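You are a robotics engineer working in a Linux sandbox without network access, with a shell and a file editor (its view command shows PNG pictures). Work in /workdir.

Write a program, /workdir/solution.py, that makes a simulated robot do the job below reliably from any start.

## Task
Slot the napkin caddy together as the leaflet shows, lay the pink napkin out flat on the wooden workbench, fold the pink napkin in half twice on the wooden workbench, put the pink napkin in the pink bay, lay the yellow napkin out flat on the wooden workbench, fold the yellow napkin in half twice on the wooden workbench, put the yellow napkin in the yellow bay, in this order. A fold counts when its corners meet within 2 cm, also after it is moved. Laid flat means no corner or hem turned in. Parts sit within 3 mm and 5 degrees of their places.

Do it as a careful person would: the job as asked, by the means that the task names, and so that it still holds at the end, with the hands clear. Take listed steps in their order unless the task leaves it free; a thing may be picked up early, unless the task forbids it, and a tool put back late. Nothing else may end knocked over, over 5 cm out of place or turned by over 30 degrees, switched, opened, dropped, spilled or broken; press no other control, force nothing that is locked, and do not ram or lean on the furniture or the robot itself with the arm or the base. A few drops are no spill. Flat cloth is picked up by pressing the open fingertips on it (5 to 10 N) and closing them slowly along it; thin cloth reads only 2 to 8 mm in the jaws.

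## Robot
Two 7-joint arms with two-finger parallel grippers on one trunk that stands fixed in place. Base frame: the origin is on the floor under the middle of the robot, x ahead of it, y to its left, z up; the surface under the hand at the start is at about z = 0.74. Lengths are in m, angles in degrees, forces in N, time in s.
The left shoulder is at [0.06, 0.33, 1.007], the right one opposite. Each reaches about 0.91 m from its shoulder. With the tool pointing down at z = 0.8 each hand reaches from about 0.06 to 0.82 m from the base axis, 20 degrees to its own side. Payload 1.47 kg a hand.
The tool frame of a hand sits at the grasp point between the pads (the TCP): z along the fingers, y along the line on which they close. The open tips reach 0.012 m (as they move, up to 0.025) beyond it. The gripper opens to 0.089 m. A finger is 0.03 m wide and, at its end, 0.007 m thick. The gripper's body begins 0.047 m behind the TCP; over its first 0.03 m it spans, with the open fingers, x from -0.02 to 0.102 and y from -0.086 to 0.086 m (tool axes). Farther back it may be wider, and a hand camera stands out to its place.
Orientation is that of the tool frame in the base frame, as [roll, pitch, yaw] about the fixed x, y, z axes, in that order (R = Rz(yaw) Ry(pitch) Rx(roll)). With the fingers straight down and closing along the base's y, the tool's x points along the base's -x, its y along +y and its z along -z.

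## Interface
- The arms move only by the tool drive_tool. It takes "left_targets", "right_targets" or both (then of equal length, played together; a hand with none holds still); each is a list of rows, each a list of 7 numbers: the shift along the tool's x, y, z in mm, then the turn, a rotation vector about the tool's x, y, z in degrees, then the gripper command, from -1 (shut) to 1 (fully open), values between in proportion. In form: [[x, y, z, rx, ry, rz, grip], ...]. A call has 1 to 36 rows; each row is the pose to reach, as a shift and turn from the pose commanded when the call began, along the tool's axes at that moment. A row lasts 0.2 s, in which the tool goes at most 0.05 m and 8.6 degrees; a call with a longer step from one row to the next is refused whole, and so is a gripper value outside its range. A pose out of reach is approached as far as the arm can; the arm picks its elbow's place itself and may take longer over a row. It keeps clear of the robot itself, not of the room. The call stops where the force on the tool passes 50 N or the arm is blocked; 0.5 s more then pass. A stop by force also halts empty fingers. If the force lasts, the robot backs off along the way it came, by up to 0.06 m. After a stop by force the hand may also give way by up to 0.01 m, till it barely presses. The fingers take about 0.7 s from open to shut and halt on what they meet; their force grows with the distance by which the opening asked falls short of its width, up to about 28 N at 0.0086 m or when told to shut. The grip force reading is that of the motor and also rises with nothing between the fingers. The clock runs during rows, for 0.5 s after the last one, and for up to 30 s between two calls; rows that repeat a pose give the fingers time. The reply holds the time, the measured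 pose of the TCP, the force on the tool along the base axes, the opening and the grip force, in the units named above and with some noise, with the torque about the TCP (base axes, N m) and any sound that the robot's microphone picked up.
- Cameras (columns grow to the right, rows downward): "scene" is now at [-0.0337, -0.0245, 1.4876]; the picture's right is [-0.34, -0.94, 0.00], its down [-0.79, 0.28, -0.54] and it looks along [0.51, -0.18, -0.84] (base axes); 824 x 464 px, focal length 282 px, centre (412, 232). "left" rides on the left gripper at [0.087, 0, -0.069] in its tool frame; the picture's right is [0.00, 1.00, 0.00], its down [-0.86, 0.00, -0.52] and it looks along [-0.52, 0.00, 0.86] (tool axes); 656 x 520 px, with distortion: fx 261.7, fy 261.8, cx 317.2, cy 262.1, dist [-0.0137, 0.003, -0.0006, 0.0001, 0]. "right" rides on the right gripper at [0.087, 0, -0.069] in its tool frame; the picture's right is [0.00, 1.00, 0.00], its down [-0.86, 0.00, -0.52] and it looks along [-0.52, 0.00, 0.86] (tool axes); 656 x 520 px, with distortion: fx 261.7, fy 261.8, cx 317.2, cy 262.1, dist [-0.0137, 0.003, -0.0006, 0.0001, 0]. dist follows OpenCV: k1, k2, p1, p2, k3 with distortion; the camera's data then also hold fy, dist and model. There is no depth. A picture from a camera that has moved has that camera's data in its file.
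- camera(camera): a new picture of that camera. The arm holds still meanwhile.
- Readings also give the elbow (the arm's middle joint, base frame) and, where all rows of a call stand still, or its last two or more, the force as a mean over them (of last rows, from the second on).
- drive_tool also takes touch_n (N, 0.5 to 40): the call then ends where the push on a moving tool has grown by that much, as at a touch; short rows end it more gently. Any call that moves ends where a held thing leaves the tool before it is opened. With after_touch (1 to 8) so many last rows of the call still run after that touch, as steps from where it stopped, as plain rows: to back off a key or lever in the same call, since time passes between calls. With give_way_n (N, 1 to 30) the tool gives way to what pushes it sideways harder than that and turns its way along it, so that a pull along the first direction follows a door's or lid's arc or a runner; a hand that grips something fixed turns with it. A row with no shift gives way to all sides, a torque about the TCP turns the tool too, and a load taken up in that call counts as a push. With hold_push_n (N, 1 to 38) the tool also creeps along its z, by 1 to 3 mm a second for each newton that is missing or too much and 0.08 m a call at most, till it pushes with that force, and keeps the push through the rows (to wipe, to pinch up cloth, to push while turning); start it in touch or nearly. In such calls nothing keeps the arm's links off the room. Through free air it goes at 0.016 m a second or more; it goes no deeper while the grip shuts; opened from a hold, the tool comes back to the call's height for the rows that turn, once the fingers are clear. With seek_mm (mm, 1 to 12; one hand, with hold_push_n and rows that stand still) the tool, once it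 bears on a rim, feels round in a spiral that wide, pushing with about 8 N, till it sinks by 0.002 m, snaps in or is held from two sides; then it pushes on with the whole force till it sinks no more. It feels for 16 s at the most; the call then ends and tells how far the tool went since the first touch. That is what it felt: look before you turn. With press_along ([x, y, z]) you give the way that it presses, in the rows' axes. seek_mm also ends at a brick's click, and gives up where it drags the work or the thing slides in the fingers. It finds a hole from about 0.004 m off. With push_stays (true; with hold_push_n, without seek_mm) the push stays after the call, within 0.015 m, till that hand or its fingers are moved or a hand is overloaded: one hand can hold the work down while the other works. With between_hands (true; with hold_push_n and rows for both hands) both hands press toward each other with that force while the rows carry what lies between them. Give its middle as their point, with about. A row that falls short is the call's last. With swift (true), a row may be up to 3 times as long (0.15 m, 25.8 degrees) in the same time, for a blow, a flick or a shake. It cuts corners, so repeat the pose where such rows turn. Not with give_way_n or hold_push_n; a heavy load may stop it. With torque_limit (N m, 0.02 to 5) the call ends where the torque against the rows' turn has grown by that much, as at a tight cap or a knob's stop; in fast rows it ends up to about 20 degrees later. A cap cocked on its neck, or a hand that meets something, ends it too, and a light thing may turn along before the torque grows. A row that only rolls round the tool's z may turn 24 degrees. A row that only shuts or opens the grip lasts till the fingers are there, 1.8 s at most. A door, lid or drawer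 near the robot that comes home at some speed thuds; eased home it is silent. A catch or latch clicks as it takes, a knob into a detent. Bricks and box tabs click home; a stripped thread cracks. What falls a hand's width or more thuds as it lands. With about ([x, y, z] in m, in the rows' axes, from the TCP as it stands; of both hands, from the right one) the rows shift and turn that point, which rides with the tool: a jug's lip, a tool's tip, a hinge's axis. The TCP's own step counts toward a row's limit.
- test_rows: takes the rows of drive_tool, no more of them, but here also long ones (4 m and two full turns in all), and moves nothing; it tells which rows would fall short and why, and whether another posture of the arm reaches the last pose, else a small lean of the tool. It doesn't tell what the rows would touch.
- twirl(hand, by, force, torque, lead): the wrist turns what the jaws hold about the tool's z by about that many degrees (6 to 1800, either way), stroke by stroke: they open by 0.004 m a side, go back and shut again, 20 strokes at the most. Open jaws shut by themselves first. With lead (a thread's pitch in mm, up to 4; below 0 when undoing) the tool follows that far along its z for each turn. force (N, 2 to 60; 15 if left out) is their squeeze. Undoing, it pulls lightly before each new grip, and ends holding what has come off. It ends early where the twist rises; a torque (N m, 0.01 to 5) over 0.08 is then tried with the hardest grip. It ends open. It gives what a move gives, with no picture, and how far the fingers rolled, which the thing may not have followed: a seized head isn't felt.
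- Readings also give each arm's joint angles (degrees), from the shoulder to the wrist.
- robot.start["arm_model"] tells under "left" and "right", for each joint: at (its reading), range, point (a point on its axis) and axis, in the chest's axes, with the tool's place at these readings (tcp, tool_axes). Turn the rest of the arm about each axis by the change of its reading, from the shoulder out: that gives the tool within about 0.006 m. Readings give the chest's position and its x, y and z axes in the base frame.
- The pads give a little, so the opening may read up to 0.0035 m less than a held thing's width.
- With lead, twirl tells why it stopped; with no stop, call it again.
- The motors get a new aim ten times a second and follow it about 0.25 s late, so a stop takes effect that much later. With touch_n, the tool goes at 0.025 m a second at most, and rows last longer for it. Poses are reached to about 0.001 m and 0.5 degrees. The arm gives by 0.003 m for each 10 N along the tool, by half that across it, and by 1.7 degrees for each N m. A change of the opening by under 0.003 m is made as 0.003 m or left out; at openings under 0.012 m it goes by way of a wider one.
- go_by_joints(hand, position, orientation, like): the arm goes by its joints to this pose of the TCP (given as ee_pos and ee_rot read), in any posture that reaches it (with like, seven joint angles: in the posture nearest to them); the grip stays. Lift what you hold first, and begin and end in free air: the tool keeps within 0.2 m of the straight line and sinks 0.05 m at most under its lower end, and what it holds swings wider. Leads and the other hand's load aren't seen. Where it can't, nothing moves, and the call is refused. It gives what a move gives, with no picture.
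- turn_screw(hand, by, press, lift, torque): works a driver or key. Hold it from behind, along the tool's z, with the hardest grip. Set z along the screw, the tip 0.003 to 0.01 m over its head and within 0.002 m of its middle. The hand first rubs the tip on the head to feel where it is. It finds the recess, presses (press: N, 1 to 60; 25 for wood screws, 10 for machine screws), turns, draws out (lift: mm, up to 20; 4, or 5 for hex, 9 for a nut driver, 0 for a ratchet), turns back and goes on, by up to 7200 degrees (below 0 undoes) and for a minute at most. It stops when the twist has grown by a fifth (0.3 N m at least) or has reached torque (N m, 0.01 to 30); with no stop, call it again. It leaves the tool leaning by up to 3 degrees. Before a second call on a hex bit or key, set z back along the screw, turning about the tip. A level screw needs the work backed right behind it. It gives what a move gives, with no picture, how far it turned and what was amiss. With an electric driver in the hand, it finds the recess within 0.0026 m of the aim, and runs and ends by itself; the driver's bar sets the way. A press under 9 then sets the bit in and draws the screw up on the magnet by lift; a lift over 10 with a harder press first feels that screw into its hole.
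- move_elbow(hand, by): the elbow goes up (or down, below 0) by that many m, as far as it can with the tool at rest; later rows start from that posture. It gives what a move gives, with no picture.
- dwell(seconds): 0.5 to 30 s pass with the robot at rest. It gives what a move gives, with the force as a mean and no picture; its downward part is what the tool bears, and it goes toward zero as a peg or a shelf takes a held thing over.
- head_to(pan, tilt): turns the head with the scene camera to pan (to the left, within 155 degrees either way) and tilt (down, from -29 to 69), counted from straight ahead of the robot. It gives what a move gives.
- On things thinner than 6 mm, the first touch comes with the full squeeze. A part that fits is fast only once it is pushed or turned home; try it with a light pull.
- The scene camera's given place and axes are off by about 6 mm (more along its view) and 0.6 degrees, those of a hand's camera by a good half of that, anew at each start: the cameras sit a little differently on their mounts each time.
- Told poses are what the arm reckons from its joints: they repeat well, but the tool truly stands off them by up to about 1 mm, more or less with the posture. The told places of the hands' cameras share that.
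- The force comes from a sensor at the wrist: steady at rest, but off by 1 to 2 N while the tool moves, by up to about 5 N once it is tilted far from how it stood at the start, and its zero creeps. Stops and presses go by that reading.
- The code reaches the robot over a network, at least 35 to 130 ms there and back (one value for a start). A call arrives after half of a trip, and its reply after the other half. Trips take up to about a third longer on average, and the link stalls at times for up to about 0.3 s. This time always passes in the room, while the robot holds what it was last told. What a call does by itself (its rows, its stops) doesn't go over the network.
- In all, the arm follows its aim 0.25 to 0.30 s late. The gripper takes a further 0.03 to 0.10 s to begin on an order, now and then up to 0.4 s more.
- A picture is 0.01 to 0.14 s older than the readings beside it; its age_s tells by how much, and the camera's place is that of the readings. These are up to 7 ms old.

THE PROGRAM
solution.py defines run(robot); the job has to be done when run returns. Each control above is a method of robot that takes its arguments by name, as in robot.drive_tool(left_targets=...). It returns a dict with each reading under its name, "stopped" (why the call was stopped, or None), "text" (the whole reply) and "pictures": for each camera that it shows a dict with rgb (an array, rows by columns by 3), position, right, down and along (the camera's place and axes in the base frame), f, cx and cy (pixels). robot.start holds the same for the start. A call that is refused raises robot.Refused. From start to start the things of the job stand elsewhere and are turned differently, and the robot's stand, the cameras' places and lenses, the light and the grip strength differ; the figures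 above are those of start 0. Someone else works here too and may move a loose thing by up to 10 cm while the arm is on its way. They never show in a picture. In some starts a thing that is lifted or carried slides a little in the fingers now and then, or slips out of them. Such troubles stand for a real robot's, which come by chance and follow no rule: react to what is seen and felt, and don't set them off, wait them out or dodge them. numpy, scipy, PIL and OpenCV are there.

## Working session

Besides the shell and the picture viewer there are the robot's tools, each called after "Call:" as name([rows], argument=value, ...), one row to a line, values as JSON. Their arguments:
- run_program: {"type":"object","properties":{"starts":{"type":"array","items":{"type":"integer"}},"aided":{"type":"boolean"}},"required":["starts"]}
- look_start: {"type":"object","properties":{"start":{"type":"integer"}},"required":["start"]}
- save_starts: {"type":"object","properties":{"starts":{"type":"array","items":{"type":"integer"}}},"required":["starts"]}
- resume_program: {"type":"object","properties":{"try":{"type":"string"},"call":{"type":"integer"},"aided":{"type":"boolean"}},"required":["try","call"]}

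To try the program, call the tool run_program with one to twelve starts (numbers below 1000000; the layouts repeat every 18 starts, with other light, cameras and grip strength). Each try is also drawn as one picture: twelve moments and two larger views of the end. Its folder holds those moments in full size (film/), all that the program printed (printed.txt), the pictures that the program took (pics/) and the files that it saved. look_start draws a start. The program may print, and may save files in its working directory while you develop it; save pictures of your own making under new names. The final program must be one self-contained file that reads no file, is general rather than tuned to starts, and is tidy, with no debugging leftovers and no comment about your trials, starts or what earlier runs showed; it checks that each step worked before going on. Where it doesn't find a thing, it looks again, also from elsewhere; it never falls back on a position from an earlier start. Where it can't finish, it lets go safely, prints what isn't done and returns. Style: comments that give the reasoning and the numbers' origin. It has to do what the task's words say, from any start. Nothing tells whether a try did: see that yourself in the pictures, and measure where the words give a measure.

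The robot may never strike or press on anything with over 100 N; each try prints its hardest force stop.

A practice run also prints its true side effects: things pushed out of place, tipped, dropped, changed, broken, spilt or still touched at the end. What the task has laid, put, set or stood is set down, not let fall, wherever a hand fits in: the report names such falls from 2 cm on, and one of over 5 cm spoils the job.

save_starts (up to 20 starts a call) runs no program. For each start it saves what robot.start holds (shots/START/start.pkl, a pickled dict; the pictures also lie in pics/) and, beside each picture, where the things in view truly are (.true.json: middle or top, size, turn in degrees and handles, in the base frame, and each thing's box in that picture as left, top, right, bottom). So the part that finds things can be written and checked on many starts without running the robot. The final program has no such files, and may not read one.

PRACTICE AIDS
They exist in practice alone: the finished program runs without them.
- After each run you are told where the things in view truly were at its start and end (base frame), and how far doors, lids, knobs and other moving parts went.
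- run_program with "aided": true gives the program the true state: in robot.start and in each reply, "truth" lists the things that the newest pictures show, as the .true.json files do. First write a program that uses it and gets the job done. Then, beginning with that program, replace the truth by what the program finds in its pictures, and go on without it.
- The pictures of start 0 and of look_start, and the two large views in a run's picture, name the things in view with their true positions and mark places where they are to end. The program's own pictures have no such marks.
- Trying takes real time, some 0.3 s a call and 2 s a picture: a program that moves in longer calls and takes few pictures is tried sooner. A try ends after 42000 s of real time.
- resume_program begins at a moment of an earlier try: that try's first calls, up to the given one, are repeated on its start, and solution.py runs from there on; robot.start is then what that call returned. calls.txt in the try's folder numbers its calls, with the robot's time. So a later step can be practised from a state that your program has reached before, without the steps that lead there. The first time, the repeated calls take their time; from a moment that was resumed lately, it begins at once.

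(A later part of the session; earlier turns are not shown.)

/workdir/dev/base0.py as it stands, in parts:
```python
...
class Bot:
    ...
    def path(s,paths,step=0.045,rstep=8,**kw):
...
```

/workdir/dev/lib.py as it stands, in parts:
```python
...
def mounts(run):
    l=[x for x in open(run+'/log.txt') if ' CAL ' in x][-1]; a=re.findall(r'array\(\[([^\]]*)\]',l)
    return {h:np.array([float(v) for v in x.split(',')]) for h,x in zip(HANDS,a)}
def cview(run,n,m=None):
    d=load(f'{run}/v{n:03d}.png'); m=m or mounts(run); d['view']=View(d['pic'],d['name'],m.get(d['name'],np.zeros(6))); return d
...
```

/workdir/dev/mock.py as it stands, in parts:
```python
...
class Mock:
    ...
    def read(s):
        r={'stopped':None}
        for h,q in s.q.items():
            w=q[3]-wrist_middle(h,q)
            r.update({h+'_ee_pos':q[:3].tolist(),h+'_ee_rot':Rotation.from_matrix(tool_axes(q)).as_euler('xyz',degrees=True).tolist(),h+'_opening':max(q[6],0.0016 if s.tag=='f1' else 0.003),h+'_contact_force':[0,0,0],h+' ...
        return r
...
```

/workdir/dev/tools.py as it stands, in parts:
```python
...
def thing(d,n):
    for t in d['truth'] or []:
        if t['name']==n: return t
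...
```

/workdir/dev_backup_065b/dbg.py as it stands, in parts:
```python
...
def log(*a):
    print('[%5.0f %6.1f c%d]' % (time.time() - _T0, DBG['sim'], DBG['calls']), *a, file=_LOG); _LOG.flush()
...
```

```bash
cd /workdir/dev; sed -n 260,500p p7_flatten.py
```

```text
    At 12 mm the fingers just cover the corner, so that their crease runs right to it."""
    for along in range(12, 70, 3):
        place, normal = outline.hem(index + way * along, 11)
        place = place - inset * normal
        finger = place - (PINCH_GAP + 0.001) * normal + np.linspace(-0.012, 0.012, 7)[:, None] * [-normal[1], normal[0]]
        if outline.top.sample(outline.mask, finger).mean() > 0.7:
            break
    return place, normal


def hands_apart(poses):
    """True if neither the grippers with their cameras nor a gripper and the other arm come too close."""
    share = np.linspace(0, 1, 12)[:, None]
    body = {h: q[:2] - 0.087 * share * direction(q[3]) for h, q in poses.items()}
    arm = {h: SHOULDER[h] + share * (q[:2] - SHOULDER[h]) for h, q in poses.items()}
    return all(cKDTree(body[h]).query(body[other(h)])[0].min() > 0.1 and cKDTree(arm[h]).query(poses[other(h)][:2])[0] > 0.125
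               for h in HANDS)


def lane(space, width):
    """The y along which two hands lay a napkin. The left one has no room to spare toward its shoulder."""
    return space.y - max(width - 0.22, 0) / 2


class Pair:
    """A way for both hands to take two places of the outline and to bring them abreast."""

    def __init__(self, ends, flips):
        self.turn, self.width = wrap(heading(ends[0][0] - ends[1][0]) - 90), np.linalg.norm(ends[0][0] - ends[1][0])
        self.spots = {h: (*end, wound(h, end[0], heading(end[1]) + flip)) for h, end, flip in zip(HANDS, ends, flips)}
        self.yaws = {h: spot[2] - self.turn - wrap(spot[2] - self.turn - 90, 180) for h, spot in self.spots.items()}
        self.turns_over = (ends[0][1] + ends[1][1]) @ direction(self.turn) < 0
        cameras_inward = (wrap(self.yaws["left"]) > 0) + (wrap(self.yaws["right"]) < 0)
        self.cost = abs(self.turn) / 300 + 0.1 * cameras_inward

    def possible(self, worker, space):
        y = lane(space, self.width)
        stages = [{h: pose(place, PRESSED_Z, yaw, 0, 0, 0) for h, (place, _, yaw) in self.spots.items()},
                  abreast(np.array([space.near - 0.03, y]), 0.93, self.width, self.yaws),
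                  abreast(np.array([space.release, y]), 0.79, self.width, self.yaws)]
        return abs(self.turn) < 125 and all(hands_apart(s) and all(workable(worker, h, s[h]) for h in HANDS) for s in stages)


def likely_hems(outline):
    """Stretches of the outline as (first index, last index, score): 2.6 for a whole hem between two corners."""
    corners = outline.corners()
    for a, b in itertools.permutations(corners, 2):
        length = np.linalg.norm(a["tip"] - b["tip"])
        yield a["index"], b["index"], corner_score(a, 1) + corner_score(b, 0) + 0.6 * np.exp(-((length - 0.245) / 0.02) ** 2)
    for corner in corners:          # the hem's other corner may be hidden
        yield corner["index"], corner["index"] + 225, corner_score(corner, 1)
        yield corner["index"] - 225, corner["index"], corner_score(corner, 0)


def best_pair(worker, outline, space, inset, stale, worn, chance):
    """The stretch of outline that is most like a hem: its score and the Pair that takes it. A pinch leaves a
    ridge, and turning the napkin over makes that a lip by which the hem can be folded; so a whole hem is
    rather laid that way, and a spread napkin always. So is a doubled one, that its open side may get its turn.
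    If the last lay is stale, the same edge is not laid the same way again. If the near hem is worn, a side is taken."""
    spread = outline.area > SPREAD * NAPKIN ** 2
    options = []
    for first, last, score in likely_hems(outline):
        length = np.linalg.norm(outline.run(first, first + 1) - outline.run(last, last + 1))
        way_round = 0.001 * ((last - first) % len(outline.points))
        ends = spot_beside(outline, first, 1, inset), spot_beside(outline, last, -1, inset)
        if not 0.15 < length < 0.32 or way_round > 1.3 * length or not all(space.on_bench(p + 0.006 * n, 0.003) for p, n in ends):
            continue
        score -= way_round / length - 1
        luck = chance()
        for order, flips in itertools.product((ends, ends[::-1]), itertools.product((90, -90), repeat=2)):
            pair = Pair(order, flips)
            in_line = abs(pair.turn) < 45
            if not (stale and in_line and not pair.turns_over) and pair.possible(worker, space):
                liking = pair.turns_over * (3 if spread else 0.9 if score > 2.1 else 0.6 if inset else -0.5)
                # A hem that is nearly in place is taken as it lies: turned, it would bring old creases to the sides.
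                cost = pair.cost + (1.5 * in_line if worn else abs(pair.turn) * (0.01 if spread else 0.005 * (score > 2.1)))
                options.append((score + liking - cost + luck, len(options), score, pair))
    return max(options)[2:] if options else (0, None)


def lay_by_pair(worker, colour, space, outline, pair):
    """Hangs the napkin between both hands in front of the bench and draws it in over the edge, which
    sweeps the lower hem out. Lowered onto the bench instead, that hem would roll under.
    Returns whether both hands kept their hold."""
    def follow(stages, **options):
        worker.move({h: [stage[h] for stage in stages] for h in HANDS}, **options)

    log('TWO', 'FLIP' if pair.turns_over else 'STRAIGHT', pair.spots, pair.yaws, pair.turn)
    if pinch(worker, pair.spots):
        left, right = (worker.aim[h][:2] for h in HANDS)
        width, yaws, turn = np.linalg.norm(left - right) - 0.004, pair.yaws, pair.turn
        over = np.array([space.near + 0.1, lane(space, width)])
        follow([abreast(((left + right) / 2 + outline.middle) / 2, 0.88, width, yaws, turn)]
               + [abreast(outline.middle + t * (over - outline.middle), 1.05, width, yaws, turn * (1 - t))
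                  for t in np.linspace(0, 1, int(abs(turn) / 15) + 2)], step=0.045)
        # Taut at 2 N, then 5 mm of slack.
        follow([abreast(over, 1.05, max(width, 0.26), yaws)], step=0.004, touch_n=2)
        width = worker.at("left")[1] - worker.at("right")[1] - 0.005
        log('WIDTH', width, [worker.opening(h) for h in HANDS])
        front = space.near - 0.03 if holding(worker, HANDS) else space.near + 0.03
        path = ((front, 1.05), (front, 1.05), (front, 0.93), (space.near + 0.03, 0.86), (space.near + 0.12, 0.80), (space.release, 0.79))
        follow([abreast(np.array([x, lane(space, width)]), z, width, yaws) for x, z in path], step=0.03)
        worker.last_seen[colour] = space.middle
    held = holding(worker, HANDS)
    let_go(worker, HANDS)
    return held


def iron(worker, place, out):
    """Strokes the hem at a place outward: one fingertip holds the cloth 44 mm inside it, and the other,
    which bears less, pushes over what stands up."""
    inner = place - 0.044 * out
    # Reaching across gets the arms in each other's way, but close to its shoulder the left one folds up tight and may stick.
    tight = np.linalg.norm(place - SHOULDER["left"]) < 0.2 and place[1] < 0.22
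    for hand in HANDS[::-1] if tight else HANDS if place[1] < 0.27 else ["left"]:
        yaws = sorted((wound(hand, inner, heading(out) + side) for side in (90, -90)), key=lambda y: abs(y - worker.aim[hand][3]))
        for yaw in yaws:
            start = tip_pose(inner, 0.78, yaw, 0, lean_toward(out, yaw, 1.5))
            stroke = [pose(start[:2] + gap / 2 * out, BENCH + 0.003 + tip_reach(gap), *start[3:6], gap)
                      for gap in (0, 0, 0, *np.linspace(0.013, 0.06, 6))]
            if workable(worker, hand, stroke[0]) and workable(worker, hand, stroke[-1]):
                worker.park(other(hand))
                worker.travel({hand: start})
                push = worker.push([hand], 4)
                worker.go(hand, stroke[0], step=0.02)
                worker.go(hand, *stroke[1:], hold_push_n=push)
                worker.go(hand, pose(z=TRAVEL_Z))
                log('IRON', hand, place, out)
                return
    log('NOIRON', place, out)


def strokes(square, again):
    """Where to iron, as (place on the cloth, way outward). At first both ways at each corner, where the jaws
    have left creases; if that was not enough, wherever the napkin is still short."""
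    axes = square.ahead, square.left
    if again:
        lines = [(axis, aside) for axis in (0, 1) for aside in (-0.11, -0.055, 0, 0.055, 0.11) if square.span(axis, aside) < NAPKIN - 0.006]
    else:
        lines = itertools.product((0, 1), (-0.11, 0.11))
    return [(square.middle + aside * axes[1 - axis], way * axes[axis]) for axis, aside in lines for way in (-1, 1)]


def square_up(worker, colour, space, square, by):
    """Slides an open napkin away from the robot by a length and turns it square. Returns its new outline."""
    start = pose(square.middle, 0, wound("left", square.middle, square.yaw, 180), 0, 0, FULL_GAP)
    slide(worker, "left", start, square.middle + [by, 0], -square.yaw)
    log('NOTE squared', round(by, 3))
    return see_napkin(worker, colour, space)


def lies_open(outline):
    """True if no more than a hem or a corner is turned in."""
    return Rectangle(outline, 0).fits(NAPKIN, 0.03, 0.01, 0.03)


def lies_flat(outline):
    """A hem or corner that is turned in takes a whole lip's width, 12 mm, off the outline."""
    return Rectangle(outline, 0).fits(NAPKIN, 0.008, 0.006, 0.008)


def smooth_out(worker, colour, space, outline):
    """Irons a napkin that lies open, twice if need be. Returns its new outline."""
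    for again in (False, True):
        square = Rectangle(outline, 0)
        # The fingers need 0.033 beyond the far hem's crease, and both hands work best square to the robot.
        crowded = square.middle[0] + square.size[0] / 2 - again * LIP + 0.033 - min(space.end, space.other_napkin)
        if crowded > 0.004 or abs(square.yaw) > 8:
            outline = square_up(worker, colour, space, square, -max(crowded, 0))
            square = Rectangle(outline, 0)
        for start, out in strokes(square, again):
            iron(worker, outline.leaves(start, out), out)
        outline = see_napkin(worker, colour, space)
        if lies_flat(outline) or not lies_open(outline):
            break
    return outline


def lip_heights(worker, colour, space, outline):
    """How high the far and the near hem of an open napkin stand, each at its left and right corner.
    What is raised shifts against the bench as the camera moves along a side."""
    square = Rectangle(outline, 0)
    heights = np.zeros((2, 2))
    for column, side in enumerate((1, -1)):
        beside = side * square.left
        views = [worker.look("left", square.middle + NAPKIN / 2 * beside + side * along * square.ahead, 0.17, square.yaw + 90, 22)
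                 for along in (-0.042, 0.042)]
        outlines = [napkin_in(worker, view, colour, space, square.middle, 0.18) for view in views]
        lenses = np.array([view.frame.origin for view in views])
        for row, end in enumerate((1, -1) if all(outlines) else ()):
            diagonal = end * square.ahead + beside
            reach = np.array([(o.points @ diagonal).max() for o in outlines])
            slope = (reach - lenses[:, :2] @ diagonal) / (lenses[:, 2] - CLOTH_Z)
            heights[row, column] = (reach[1] - reach[0]) / (slope[1] - slope[0])
    return heights


def lay_flat(worker, colour, later, space, doubled, dice):
    """Lays the napkin out again and again, each time by the best corners that show, till it is a full
    square. Returns its Rectangle; the far hem is then left with a low lip that points outward."""
    laid, by_corner, stuck, area, turned_over, attempt = None, False, int(doubled), 0, 0, 0
    while worker.reading["time_s"] < PATIENCE:
        attempt += 1
        outline = see_alone(worker, colour, later, space)
        far = near = np.zeros(2)
        if laid and laid.turns_over and not stuck and lies_open(outline):
            outline = smooth_out(worker, colour, space, outline)
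            if lies_open(outline):
                far, near = lip_heights(worker, colour, space, outline)
            square = Rectangle(outline, 0)
            # A far corner that is tucked under hardly dents the outline, but shortens its hem by 7 mm or more.
            # One that lacks its lip curls in the first fold two times in three, so that is the last resort.
            lost = NAPKIN - np.linalg.norm(square.tips[0] - square.tips[1])
            if lies_flat(outline) and (far.min() > SOUND_LIP and lost < 0.007 if attempt < 14 else lost < 0.011):
                return square
        # A finger has to stand between the near hem and the bench's edge.
        if outline.area > 0.9 * NAPKIN ** 2 and outline.points[:, 0].min() < space.near + 0.011:
            square = Rectangle(outline, 0)
            outline = square_up(worker, colour, space, square, space.near + 0.018 - square.middle[0] - square.points[:, 0].min())
        before, area = area, outline.area / NAPKIN ** 2
        gained = area > before + 0.05
        # Turning over swaps the hems, and the corners that stood with those that lay flat. That gives two lips
        # at once if both near corners lie flat, and in a second go if both far ones stand. Else a side is taken.
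        turned_over = turned_over + 1 if laid and laid.turns_over and abs(laid.turn) < 60 and area > SPREAD else 0
        worn = turned_over > 2 or (turned_over > 0 and near.max() > SOUND_LIP > far.min())
        # A napkin that stays small is doubled along the edge taken. A pinch inside the edge gets the top layer alone.
        stuck = 0 if area > 0.7 or by_corner or (laid and gained) else stuck + bool(laid)
        inset = 0.015 * bool(stuck)

        def chance():               # grows, so that a grip that keeps failing is not chosen for ever
            return dice.normal(0, min(0.025 + 0.015 * attempt, 0.3))
        score, pair = best_pair(worker, outline, space, inset, laid and not gained, worn, chance)
        log('PAIR', score, stuck, 'worn' * bool(worn))
        by_corner = pair is None or stuck > 2 or score < (0.3 if by_corner or area > 0.8 else 2.0 if area < 0.42 else 0.9)
        if by_corner:
            lay_by_corner(worker, colour, space, outline, inset, chance)
        laid = pair if not by_corner and lay_by_pair(worker, colour, space, outline, pair) else None
    raise Failed("the " + colour + " napkin could not be laid flat")
```

```bash
cd /workdir/dev; for f in st1.py st2.py st4.py cb.py cb2.py exp65.py bf.sh build.sh ed.py mock.py lib.py; do echo "=== $f"; cat $f; done
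```

```text
=== st1.py
exec(open('/workdir/dev/lib.py').read())
import json
S=[]
for f in sorted(glob.glob('runs/065*/log.txt')):
    run=f[:-8]; m0=mounts(run)
    for l in open(f):
        m=re.search(r'STEREO (\w+) (\w+) (\d+) (.*)',l)
        if not m: continue
        d=json.loads(m[4]); n=int(m[3])
        if not os.path.exists(f'{run}/v{n+4:03d}.png'): continue
        vs=[cview(run,n+k,m0) for k in range(5)]
        cs=[]
        for v in vs:
            T=[t for t in v.get('truth') or [] if t['name']==m[2]+' napkin']
            cs.append(np.array(T[0]['own_corners'])[d[6]] if T else None)
        S.append(dict(run=run[-3:],where=m[1],colour=m[2],n=n,middle=np.array(d[0]),size=np.array(d[1]),yaw=d[2],sg=np.array(d[3]),shade=d[4],c=np.array(d[5])[d[6]],cs=cs,pics=[(v['pic'],v['name'],m0[v['name']]) for v in vs]))
        print(run[-3:],m[1],m[2],n,[None if c is None else int(1000*np.abs(c-S[-1]['c']).max()) for c in cs])
pickle.dump(S,open('/tmp/st.pkl','wb'))
=== st2.py
exec(open('/workdir/dev/lib.py').read())
S=pickle.load(open('/tmp/st.pkl','rb'))
def prep(s):
    s['views']=[View(*p) for p in s['pics']]
    s['axes']=np.array([direction(s['yaw']),direction(s['yaw']+90)])
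    s['corner']=s['middle']+s['size']/2*s['sg']@s['axes']
    s['floor']=BASE_Z if s['where']=='bay' else BENCH
    c=s['c']*1000; s['sp']=max(np.linalg.norm(a-b) for a in c for b in c); s['top']=c[:,2].max()-1000*s['floor']-1
def sweep(s,idx=(1,2,3),win=2.0):
    views=[s['views'][i] for i in idx]
    g=np.moveaxis(np.mgrid[-12:45,-12:45],0,-1)/1000
    xy=s['corner']-(g*s['sg'])@s['axes']
    feats=[]
    for v in views:
        logs=np.log(v.rgb.astype(np.float32)+4)
        feats.append(cv2.GaussianBlur(logs,(0,0),0.7)-cv2.GaussianBlur(logs,(0,0),3))
    hs=np.arange(-2,33,1.0); sc=[]
    for h in hs:
        P=np.dstack([xy,np.full(xy.shape[:2],s['floor']+0.001+h/1000)])
        m=np.array([cv2.remap(f,v.project(P).astype(np.float32),None,cv2.INTER_LINEAR) for f,v in zip(feats,views)])
        tot=cv2.GaussianBlur((m**2).mean(0).sum(-1),(0,0),win); dif=cv2.GaussianBlur(m.var(0).sum(-1),(0,0),win)
        sc.append((tot-1.5*dif)/(tot+0.0004))
    sc=np.array(sc)
    return xy,hs[sc.argmax(0)],sc.max(0)
for s in S: prep(s)
=== st4.py
exec(open('/workdir/dev/st2.py').read())
for where in ('bench','bay'):
  sel=[s for s in S if s['where']==where and s['top']<30]; sel.sort(key=lambda s:-s['sp'])
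  for s in sel:
    xy,h,c=sweep(s); out=[]
    for lo,hi,conf in ((1,20,0.6),(1,20,0.75),(1,26,0.75),(-4,20,0.75)):
        sl=slice(12+lo,12+hi); v=np.sort(np.where(c>conf,h,-9)[sl,sl].ravel()); out.append('%3.0f'%v[-10])
    print(where,s['run'],s['colour'][0],'v%-3d'%s['n'],'sp %2.0f top %2.0f sh %2.0f'%(s['sp'],s['top'],1000*s['shade']),*out,(s['size']*1000).round())
=== cb.py
exec(open('/workdir/dev/lib.py').read())
CB=[]
for f in sorted(glob.glob('runs/065*/log.txt')+glob.glob('runs/058*/log.txt')):
    run=f[:-8]; L=open(f).read().split('\n'); m0=mounts(run); last=None
    for i,l in enumerate(L):
        m=re.search(r' BAY \[(.*?)\] (\S+)',l)
        if not m: continue
        k=max(j for j in range(i) if 'TP upright' in L[j]); n=[int(x) for j in range(k,i) for x in re.findall(r'pic v(\d+) right',L[j])][0]
        d=cview(run,n,m0); fr=Frame.level([float(x) for x in m[1].split()[:2]],BASE_Z,float(m[2]))
        tr=None
        for q in (n,n+1,n+2,n+3,n+4,n-1):
            try: e=pickle.load(open(f'{run}/v{q:03d}.pkl','rb'))
            except FileNotFoundError: continue
            tr=tr or thing(e,'caddy divider')
        CB.append(dict(run=run,n=n,pic=d['pic'],mount=m0['right'],guess=(fr.xy,fr.yaw),tr=tr))
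        v=d['view']; frame,points=fit(v,BASE,fr); x,y=points[:,:2].T
        print(run[5:],n,len(points),(x>0).sum(),(x<0).sum(),(np.abs(y)<0.0805).sum(),'shift',(1000*(frame.xy-fr.xy)).round(),'true',tr and (1000*(np.array(tr['centre'][:2])-fr.xy)).round(), base_in(v,fr) is not None)
pickle.dump(CB,open('/tmp/cb.pkl','wb'))
=== cb2.py
exec(open('/workdir/dev/lib.py').read())
CB=pickle.load(open('/tmp/cb.pkl','rb')); rng=np.random.default_rng(0)
def stats(p):
    x,y,z=p.T; wall=z<0.033; hole=wall&(np.hypot(np.abs(x)-BAY_X,np.abs(y)-SIDE_Y)<0.004)
    return '%3d %3d h%2d d%2d'%((wall&~hole&(y>0)).sum(),(wall&~hole&(y<0)).sum(),hole.sum(),(~wall).sum())
for s in CB:
    v=View(s['pic'],'right',s['mount']); tr=s['tr']; g=Frame.level(s['guess'][0],BASE_Z,s['guess'][1]); T=np.array(tr['centre'][:2])
    f,p=fit(v,CADDY,g); o='%s %3d off %-11s| %s %-9s'%(s['run'][5:],s['n'],(1000*(g.xy-T)).round(),stats(p),(1000*(f.xy-T)).round())
    w=Frame.level(T+rng.uniform(0.012,0.03)*g.axes[:2,0]*rng.choice([-1,1]),BASE_Z,f.yaw); f2,p2=fit(v,CADDY,w); o+='| wrong %s %-11s'%(stats(p2),(1000*(f2.xy-T)).round())
    q,sc=search(v,CADDY,T+rng.uniform(-.07,.07,2),0.32); f3,p3=fit(v,CADDY,q); o+='| %.2f %-11s %s %s %.0f'%(sc,(1000*(q.xy-T)).round(),stats(p3),(1000*(f3.xy-T)).round(),wrap(f3.yaw-g.yaw,180))
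    print(o)
=== exp65.py
_lip=lip_heights
def lip_heights(worker,colour,space,outline):
    if DBG['truth'] is None: return _lip(worker,colour,space,outline)
    c=np.array(TR(colour+' napkin')['own_corners']); n=DBG['n']
    far=np.argsort(-c[:,0]); o=sorted(far[:2],key=lambda i:-c[i,1])+sorted(far[2:],key=lambda i:-c[i,1])
    true=c[o,2].reshape(2,2)-0.741
    m=_lip(worker,colour,space,outline)
    log('LIPS',colour,n,(1000*true).round().astype(int).ravel().tolist(),(1000*m).round().astype(int).ravel().tolist())
    return m
_cs=corner_shade
def corner_shade(outline,folded,toward):
    v=_cs(outline,folded,toward); worker=DBG['worker']
    if DBG['truth'] is None: return v
    bay=not off_caddy(worker,folded.middle)
    if folded.size.max()<0.17 and DBG.get('stereo')!=(DBG.get('round'),bay):
        DBG['stereo']=(DBG.get('round'),bay); axes=np.array([folded.ahead,folded.left]); sg=np.sign(axes@toward)
        place=folded.middle+(folded.size/2-0.008)*sg@axes; hand='right' if bay else 'left'
        log('STEREO','bay' if bay else 'bench',DBG['colour'],DBG['n'],json.dumps([folded.middle.tolist(),folded.size.tolist(),float(folded.yaw),sg.tolist(),float(v),TR(DBG['colour']+' napkin')['own_corners'],[int(i) for i in DBG['order']]]))
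        yaw=wound(hand,folded.middle,worker.caddy.yaw+90,180) if bay else 90
        for k,a in ((-0.04,0),(0,0),(0.04,0),(0,0.05)):
            worker.look(hand,place+k*folded.left-a*sg[0]*folded.ahead*(1 if bay else -0.6),0.175,yaw,22)
    return 1.0 if bay and DBG['colour']=='yellow' else 0.0
_ho=hand_over
def hand_over(worker,depth):
    global HELD_AT
    if DBG['truth'] is not None:
        DBG['ho']=DBG.get('ho',DBG['salt'])+1
        HELD_AT=0.058 if DBG['ho']%2==0 else 0.046
    log('NOTE held at',HELD_AT)
    return _ho(worker,depth)
_ff=first_fold
def first_fold(*a):
    DBG['round']=DBG.get('round',0)+1
    return _ff(*a)
_sn=stow_napkin
def stow_napkin(worker,colour,later):
    DBG['worker']=worker
    if DBG['truth'] is not None: DBG['limit']=2500
    return _sn(worker,colour,later)
=== bf.sh
#!/bin/sh
# bf.sh exp.py : dev build of everything
cd /workdir; dev/build.sh p1_core.py p2_camera.py p3_hands.py p4_shapes.py p4b_stray.py p5_assembly.py p6_outline.py p7_flatten.py p8_fold.py p9_run.py dbg.py "$@"
=== build.sh
#!/bin/sh
# build.sh files... : concatenates dev parts into solution.py
cd /workdir/dev && cat "$@" > ../solution.py && python3 -m py_compile ../solution.py && rm -rf ../__pycache__
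=== ed.py
def sub(path, old, new):
    s=open(path).read(); assert s.count(old)==1,(path,old,s.count(old)); open(path,'w').write(s.replace(old,new))
def between(path, a, b, new):
    s=open(path).read(); i=s.index(a); j=s.index(b,i) if b else len(s); open(path,'w').write(s[:i]+new+s[j:])
P1,P2,P3,P4,P5,P6,P7,P8,P9=['/workdir/dev/'+n+'.py' for n in ('p1_core','p2_camera','p3_hands','p4_shapes','p5_assembly','p6_outline','p7_flatten','p8_fold','p9_run')]
=== mock.py
exec(open('/workdir/dev/lib.py').read())
if os.path.exists('/workdir/dev/p9_run.py'): exec(open('/workdir/dev/p9_run.py').read())
LOGS=[]; log=lambda *a:LOGS.append(a)
class Refused(Exception): pass
class Mock:
    Refused=Refused
    def __init__(s):
        s.q={'left':pose((0.3,0.4),1.0,180,0,0,0.089),'right':pose((0.3,-0.4),1.0,-180,0,0,0.089)}; s.tag=''; s.start=s.read(); s.worst={}
    def read(s):
        r={'stopped':None}
        for h,q in s.q.items():
            w=q[3]-wrist_middle(h,q)
            r.update({h+'_ee_pos':q[:3].tolist(),h+'_ee_rot':Rotation.from_matrix(tool_axes(q)).as_euler('xyz',degrees=True).tolist(),h+'_opening':max(q[6],0.0016 if s.tag=='f1' else 0.003),h+'_contact_force':[0,0,0],h+'_joint angles':[0]*6+[w if h=='left' else -w]})
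        return r
    def note(s,h,q):
        for k,v in (('reach',reach_left(h,q)),('room',room_left(h,q)),('wrist',168-abs(q[3]-wrist_middle(h,q)))):
            if v<s.worst.get((s.tag,h,k),(0,))[0]: s.worst[s.tag,h,k]=(round(v,3),q.round(3))
    def drive_tool(s,**k):
        for h in HANDS:
            rows=k.get(h+'_targets')
            if rows is None: continue
            assert 1<=len(rows)<=36
            q0=s.q[h].copy(); A=tool_axes(q0); P,Rp=q0[:3],A; q=q0
            for r in rows:
                p=q0[:3]+A@np.array(r[:3])/1000; R=A@Rotation.from_rotvec(r[3:6],degrees=True).as_matrix()
                assert np.linalg.norm(p-P)<=0.0501 and np.degrees(Rotation.from_matrix(Rp.T@R).magnitude())<=8.6,(r,s.tag)
                P,Rp=p,R; y,pi,ro=Rotation.from_matrix(R@FINGERS_DOWN).as_euler('ZYX',degrees=True)
                q=pose(p,p[2],q[3]+wrap(y-q[3]),pi,-ro,(r[6]+1)/2*FULL_GAP); s.note(h,q)
            s.q[h]=q
        return s.read()
    def go_by_joints(s,hand,position,orientation,like):
        y,pi,ro=Rotation.from_matrix(Rotation.from_euler('xyz',orientation,degrees=True).as_matrix()@FINGERS_DOWN).as_euler('ZYX',degrees=True)
        near=wrist_middle(hand,position)+(like[6] if hand=='left' else -like[6])
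        s.q[hand]=pose(position,position[2],near+wrap(y-near),pi,-ro,s.q[hand][6]); s.note(hand,s.q[hand]); return s.read()
    def dwell(s,seconds): return s.read()
class Rc:
    def __init__(s,m,size,yaw=0): s.middle=np.array(m,float); s.size=np.array(size,float); s.yaw=yaw; s.ahead=direction(yaw); s.left=direction(yaw+90); s.top=None; s.tips=np.array([[1,1],[1,-1],[-1,1],[-1,-1]])*s.size/2
    def fits(s,*a): return True
    def end_spans(s,a): return np.array([0.127]*2)
if __name__=='x':
  import json
  RealRect=Rectangle
  for n in range(18):
    T=json.load(open(glob.glob(f'shots/{n}/**/*scene*.true.json',recursive=True)[0])); T=T if isinstance(T,list) else T.get('things',T); c=[t for t in T if t['name']=='napkin caddy'][0]
    r=Mock(); w=Worker(r); w.view=lambda cam:type("V",(),{"frame":w.tool("left")}); napkin_in=lambda *a:None; cyaw=[v for k,v in c.items() if 'turn' in k or 'yaw' in k][0]+90; w.caddy=Frame.level(c['centre'][:2],BASE_Z,cyaw)
    sp=Space(X0[n],X0[n]+0.3,w.caddy.xy[1]+0.37,LEFT[n],cKDTree([[9,9]])); size=[[HALF,NAPKIN]]
    def see_napkin(worker,colour,space,height=0.4):
        xy=worker.last_seen[colour]; worker.look('left',xy,height,wound('left',xy,180)); return Rc(xy,size[0])
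    napkin_in_bay=lambda w,c,h:Rc(bay_of(w.caddy,c)[0],[HALF]*2); Rectangle=lambda o,y:o; bench_edge=lambda *a:None; base_in=lambda *a:None; corner_shade=lambda *a:0; crimp=lambda c:30
    for col in ('pink','yellow'):
        w.last_seen[col]=sp.middle; sq=Rc(sp.middle,[NAPKIN]*2); size[0]=[HALF,NAPKIN]
        r.tag='iron'; n0=len(LOGS); [iron(w,st+o*(HALF*1.41 if abs(o[0]*o[1])>0.1 else HALF),o) for st,o in strokes(sq,False)]; ok=[l[1][0] for l in LOGS[n0:] if l[0]=='IRON']
        r.tag='f1'; w.last_seen[col]=sp.middle-[0.064,0]; st=first_fold(w,col,sp,sq,True)
        r.tag='f2'; sq=second_fold(w,col,sp,st,True); size[0]=[HALF,HALF]; sq.size=np.array([HALF,HALF])
        r.tag='bay'+col; put_in_bay(w,col,sp,sq,True); r.tag="lip"; lip_heights(w,col,sp,Rc(sp.middle,[NAPKIN]*2))
    print(n,round(cyaw),''.join(ok),[l[1].round(2) for l in LOGS if l[0]=='NOIRON'],{k:v[0] for k,v in r.worst.items()}); LOGS.clear()
=== lib.py
__name__='x'; exec(open('/workdir/dev/t1.py').read()); log=lambda *a:None; state=peek=log
import os
for p in ('p5_assembly','p6_outline','p7_flatten','p8_fold'):
    if os.path.exists(f'/workdir/dev/{p}.py'): exec(open(f'/workdir/dev/{p}.py').read())
class W: pass
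def mounts(run):
    l=[x for x in open(run+'/log.txt') if ' CAL ' in x][-1]; a=re.findall(r'array\(\[([^\]]*)\]',l)
    return {h:np.array([float(v) for v in x.split(',')]) for h,x in zip(HANDS,a)}
def cview(run,n,m=None):
    d=load(f'{run}/v{n:03d}.png'); m=m or mounts(run); d['view']=View(d['pic'],d['name'],m.get(d['name'],np.zeros(6))); return d
LEFT=[.308,.408,.558,.558,.408,.408,.408,.458,.458,.458,.458,.408,.258,.508,.458,.408,.458,.458]
X0=[.25,.25,.25,.3,.25,.25,.25,.25,.2,.2,.2,.2,.2,.25,.3,.25,.2,.2]
```

```bash
cd /workdir && cat > dev/cc.py <<'EOF'
exec(open('/workdir/dev/lib.py').read())
CC=[]
for f in sorted(glob.glob('runs/065*/log.txt')+glob.glob('runs/058*/log.txt')):
    run=f[:-8]; L=open(f).read().split('\n'); m0=mounts(run)
    for i,l in enumerate(L):
        kind='survey' if ' EDGES ' in l else 'inbay' if 'INBAY' in l else None
        if not kind: continue
        pics=[(int(a),b) for j in range(i+1) for a,b in re.findall(r'pic v(\d+) (\w+)',L[j])]
        n=pics[-2][0] if kind=='survey' else pics[-1][0]
        if not os.path.exists(f'{run}/v{n:03d}.png'): continue
        d=cview(run,n,m0); tr=thing(d,'caddy divider'); c=thing(d,'napkin caddy')
        if tr is None: print('no truth',run,n); continue
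        CC.append(dict(run=run,n=n,kind=kind,pic=d['pic'],name=d['name'],mount=m0[d['name']],tr=tr,c=c))
print(len(CC),CC[0]['tr'],CC[0]['c'])
pickle.dump(CC,open('/tmp/cc.pkl','wb'))
EOF
python3 dev/cc.py; ls /tmp/*.pkl; python3 dev/st4.py | head -80
```

```text
112 {'name': 'caddy divider', 'centre': [0.449, -0.416, 0.798], 'size': [0.175, 0.008, 0.1], 'yaw': -102.0, 'tilt': 0, 'foot_top_z': [0.748, 0.848]} {'name': 'napkin caddy', 'centre': [0.448, -0.416, 0.756], 'size': [0.186, 0.362, 0.032], 'yaw': -102.0, 'tilt': 0, 'foot_top_z': [0.74, 0.772]}
/tmp/cb.pkl
/tmp/cc.pkl
/tmp/st.pkl
bench 201 y v110 sp 24 top 20 sh 15  17  17  17  17 [128. 128.]
bench 201 y v144 sp 23 top 21 sh 11  19  18  18  19 [129. 127.]
bench 200 y v134 sp 21 top  7 sh  9   8   8   8   8 [130. 128.]
bench 202 y v143 sp 20 top 19 sh 13  16  16  16  16 [128. 126.]
bench 193 y v150 sp 19 top 18 sh 14  16  14  14  14 [128. 130.]
bench 202 y v105 sp 16 top 18 sh 34  11   9  10   9 [129. 128.]
bench 203 p v56  sp 15 top  6 sh  6   8   8   8   8 [132. 129.]
bench 202 p v51  sp 15 top 12 sh  9   9   9   9   9 [130. 127.]
bench 192 p v51  sp 14 top 11 sh  6   9   7   7   7 [129. 128.]
bench 197 y v125 sp 14 top 17 sh 10  16  16  16  16 [129. 128.]
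bench 199 p v89  sp 14 top 15 sh 13  13  13  13  13 [130. 129.]
bench 195 p v77  sp 14 top 11 sh 13  10  10  10  10 [129. 127.]
bench 194 y v127 sp 13 top 11 sh  7   9   9   9   9 [129. 128.]
bench 196 y v86  sp 13 top  8 sh  8   7   7   7   8 [129. 129.]
bench 196 y v157 sp 13 top  5 sh 11  14  14  14  14 [128. 128.]
bench 200 y v99  sp 12 top  9 sh  6   8   8   8   8 [127. 127.]
bench 200 p v63  sp 12 top 14 sh 19  10   9   9   9 [130. 128.]
bench 194 p v74  sp 11 top  5 sh 11   9   9  10   9 [130. 129.]
bench 193 y v116 sp 11 top 10 sh  9  10  10  10  10 [129. 130.]
bench 198 p v80  sp 11 top  6 sh 14   7   7   9   7 [129. 128.]
bench 193 p v69  sp 11 top  5 sh 17  13  13  14  13 [129. 130.]
bench 197 y v91  sp 10 top  5 sh  9   8   8   8   8 [129. 128.]
bench 203 y v90  sp 10 top  5 sh  6   7   7   7   7 [129. 126.]
bench 192 y v85  sp 10 top  6 sh 13   8   8   8   8 [128. 129.]
bench 199 y v161 sp 10 top  7 sh  9   9   9   9   9 [129. 127.]
bench 195 y v125 sp 10 top  9 sh 12   9   9   9   9 [130. 127.]
bench 192 y v124 sp  9 top  3 sh 16  10  10  11  11 [128. 128.]
bench 192 y v157 sp  8 top  4 sh 11   8   8   9   8 [128. 127.]
bench 197 p v51  sp  8 top  5 sh  8  12  12  12  12 [129. 128.]
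bench 196 y v120 sp  8 top  3 sh  9  26   8  27  26 [129. 129.]
bench 199 y v126 sp  8 top  5 sh 10  11  11  11  11 [128. 128.]
bench 196 p v52  sp  6 top  5 sh 10   7   7   7   7 [130. 130.]
bench 201 p v75  sp  6 top  5 sh  8   7   7   7   7 [129. 129.]
bench 203 y v125 sp  6 top  2 sh  6   4   4   5   4 [129. 129.]
bench 197 y v165 sp  5 top  6 sh  9  10  10  10  10 [129. 127.]
bay 201 y v126 sp 54 top  6 sh  7   7   7   7   7 [128. 131.]
bay 194 p v90  sp 20 top 15 sh 43  15  15  15  15 [136. 130.]
bay 201 p v91  sp 20 top 17 sh 18  16  16  16  32 [130. 127.]
bay 195 p v93  sp 19 top 14 sh 62  11  10  10  11 [137. 127.]
bay 203 p v72  sp 18 top 12 sh 10  11  11  11  22 [135. 126.]
bay 193 p v85  sp 17 top 14 sh  6  12  11  11  11 [132. 126.]
bay 193 y v132 sp 17 top 14 sh 13  10   7   8   7 [130. 128.]
bay 194 y v143 sp 15 top 12 sh  9  12  11  11  32 [130. 128.]
bay 199 p v105 sp 15 top  7 sh 19  11  11  11  13 [140. 130.]
bay 196 p v68  sp 14 top  6 sh 20   9   9  10   9 [134. 128.]
bay 202 p v67  sp 14 top  2 sh 29   6   6   7   6 [135. 128.]
bay 192 p v67  sp 14 top 10 sh 17   8   8   8  11 [127. 130.]
bay 195 y v141 sp 13 top 13 sh 14  12  12  12  12 [128. 129.]
bay 197 p v67  sp 13 top  5 sh 10   7   7   8  32 [134. 127.]
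bay 192 y v173 sp 13 top 11 sh 11   9   8   8   8 [130. 128.]
bay 203 y v107 sp 12 top  7 sh  8   6   6   6   6 [132. 126.]
bay 198 p v96  sp 11 top 11 sh  6  11  11  11  11 [128. 131.]
bay 196 y v102 sp 11 top  5 sh  6   4   4   4   4 [129. 127.]
bay 196 y v136 sp 11 top  4 sh  6   5   5   6   5 [132. 127.]
bay 200 p v79  sp 11 top  3 sh 28   8   8   8   8 [134. 128.]
bay 197 y v107 sp 11 top  4 sh  8   4   4   4   4 [132. 129.]
bay 203 y v141 sp 10 top  6 sh  7   6   6   6   6 [132. 128.]
bay 192 y v140 sp  9 top  7 sh 12   7   7   7   7 [130. 128.]
bay 192 y v101 sp  9 top  3 sh  9   5   5   5   5 [128. 128.]
bay 199 y v142 sp  9 top  8 sh  6   8   8   8   8 [131. 129.]
bay 202 y v121 sp  9 top  6 sh  6   9   9   9   9 [131. 127.]
bay 200 y v115 sp  7 top  4 sh 24   5   5   5   5 [129. 126.]
```

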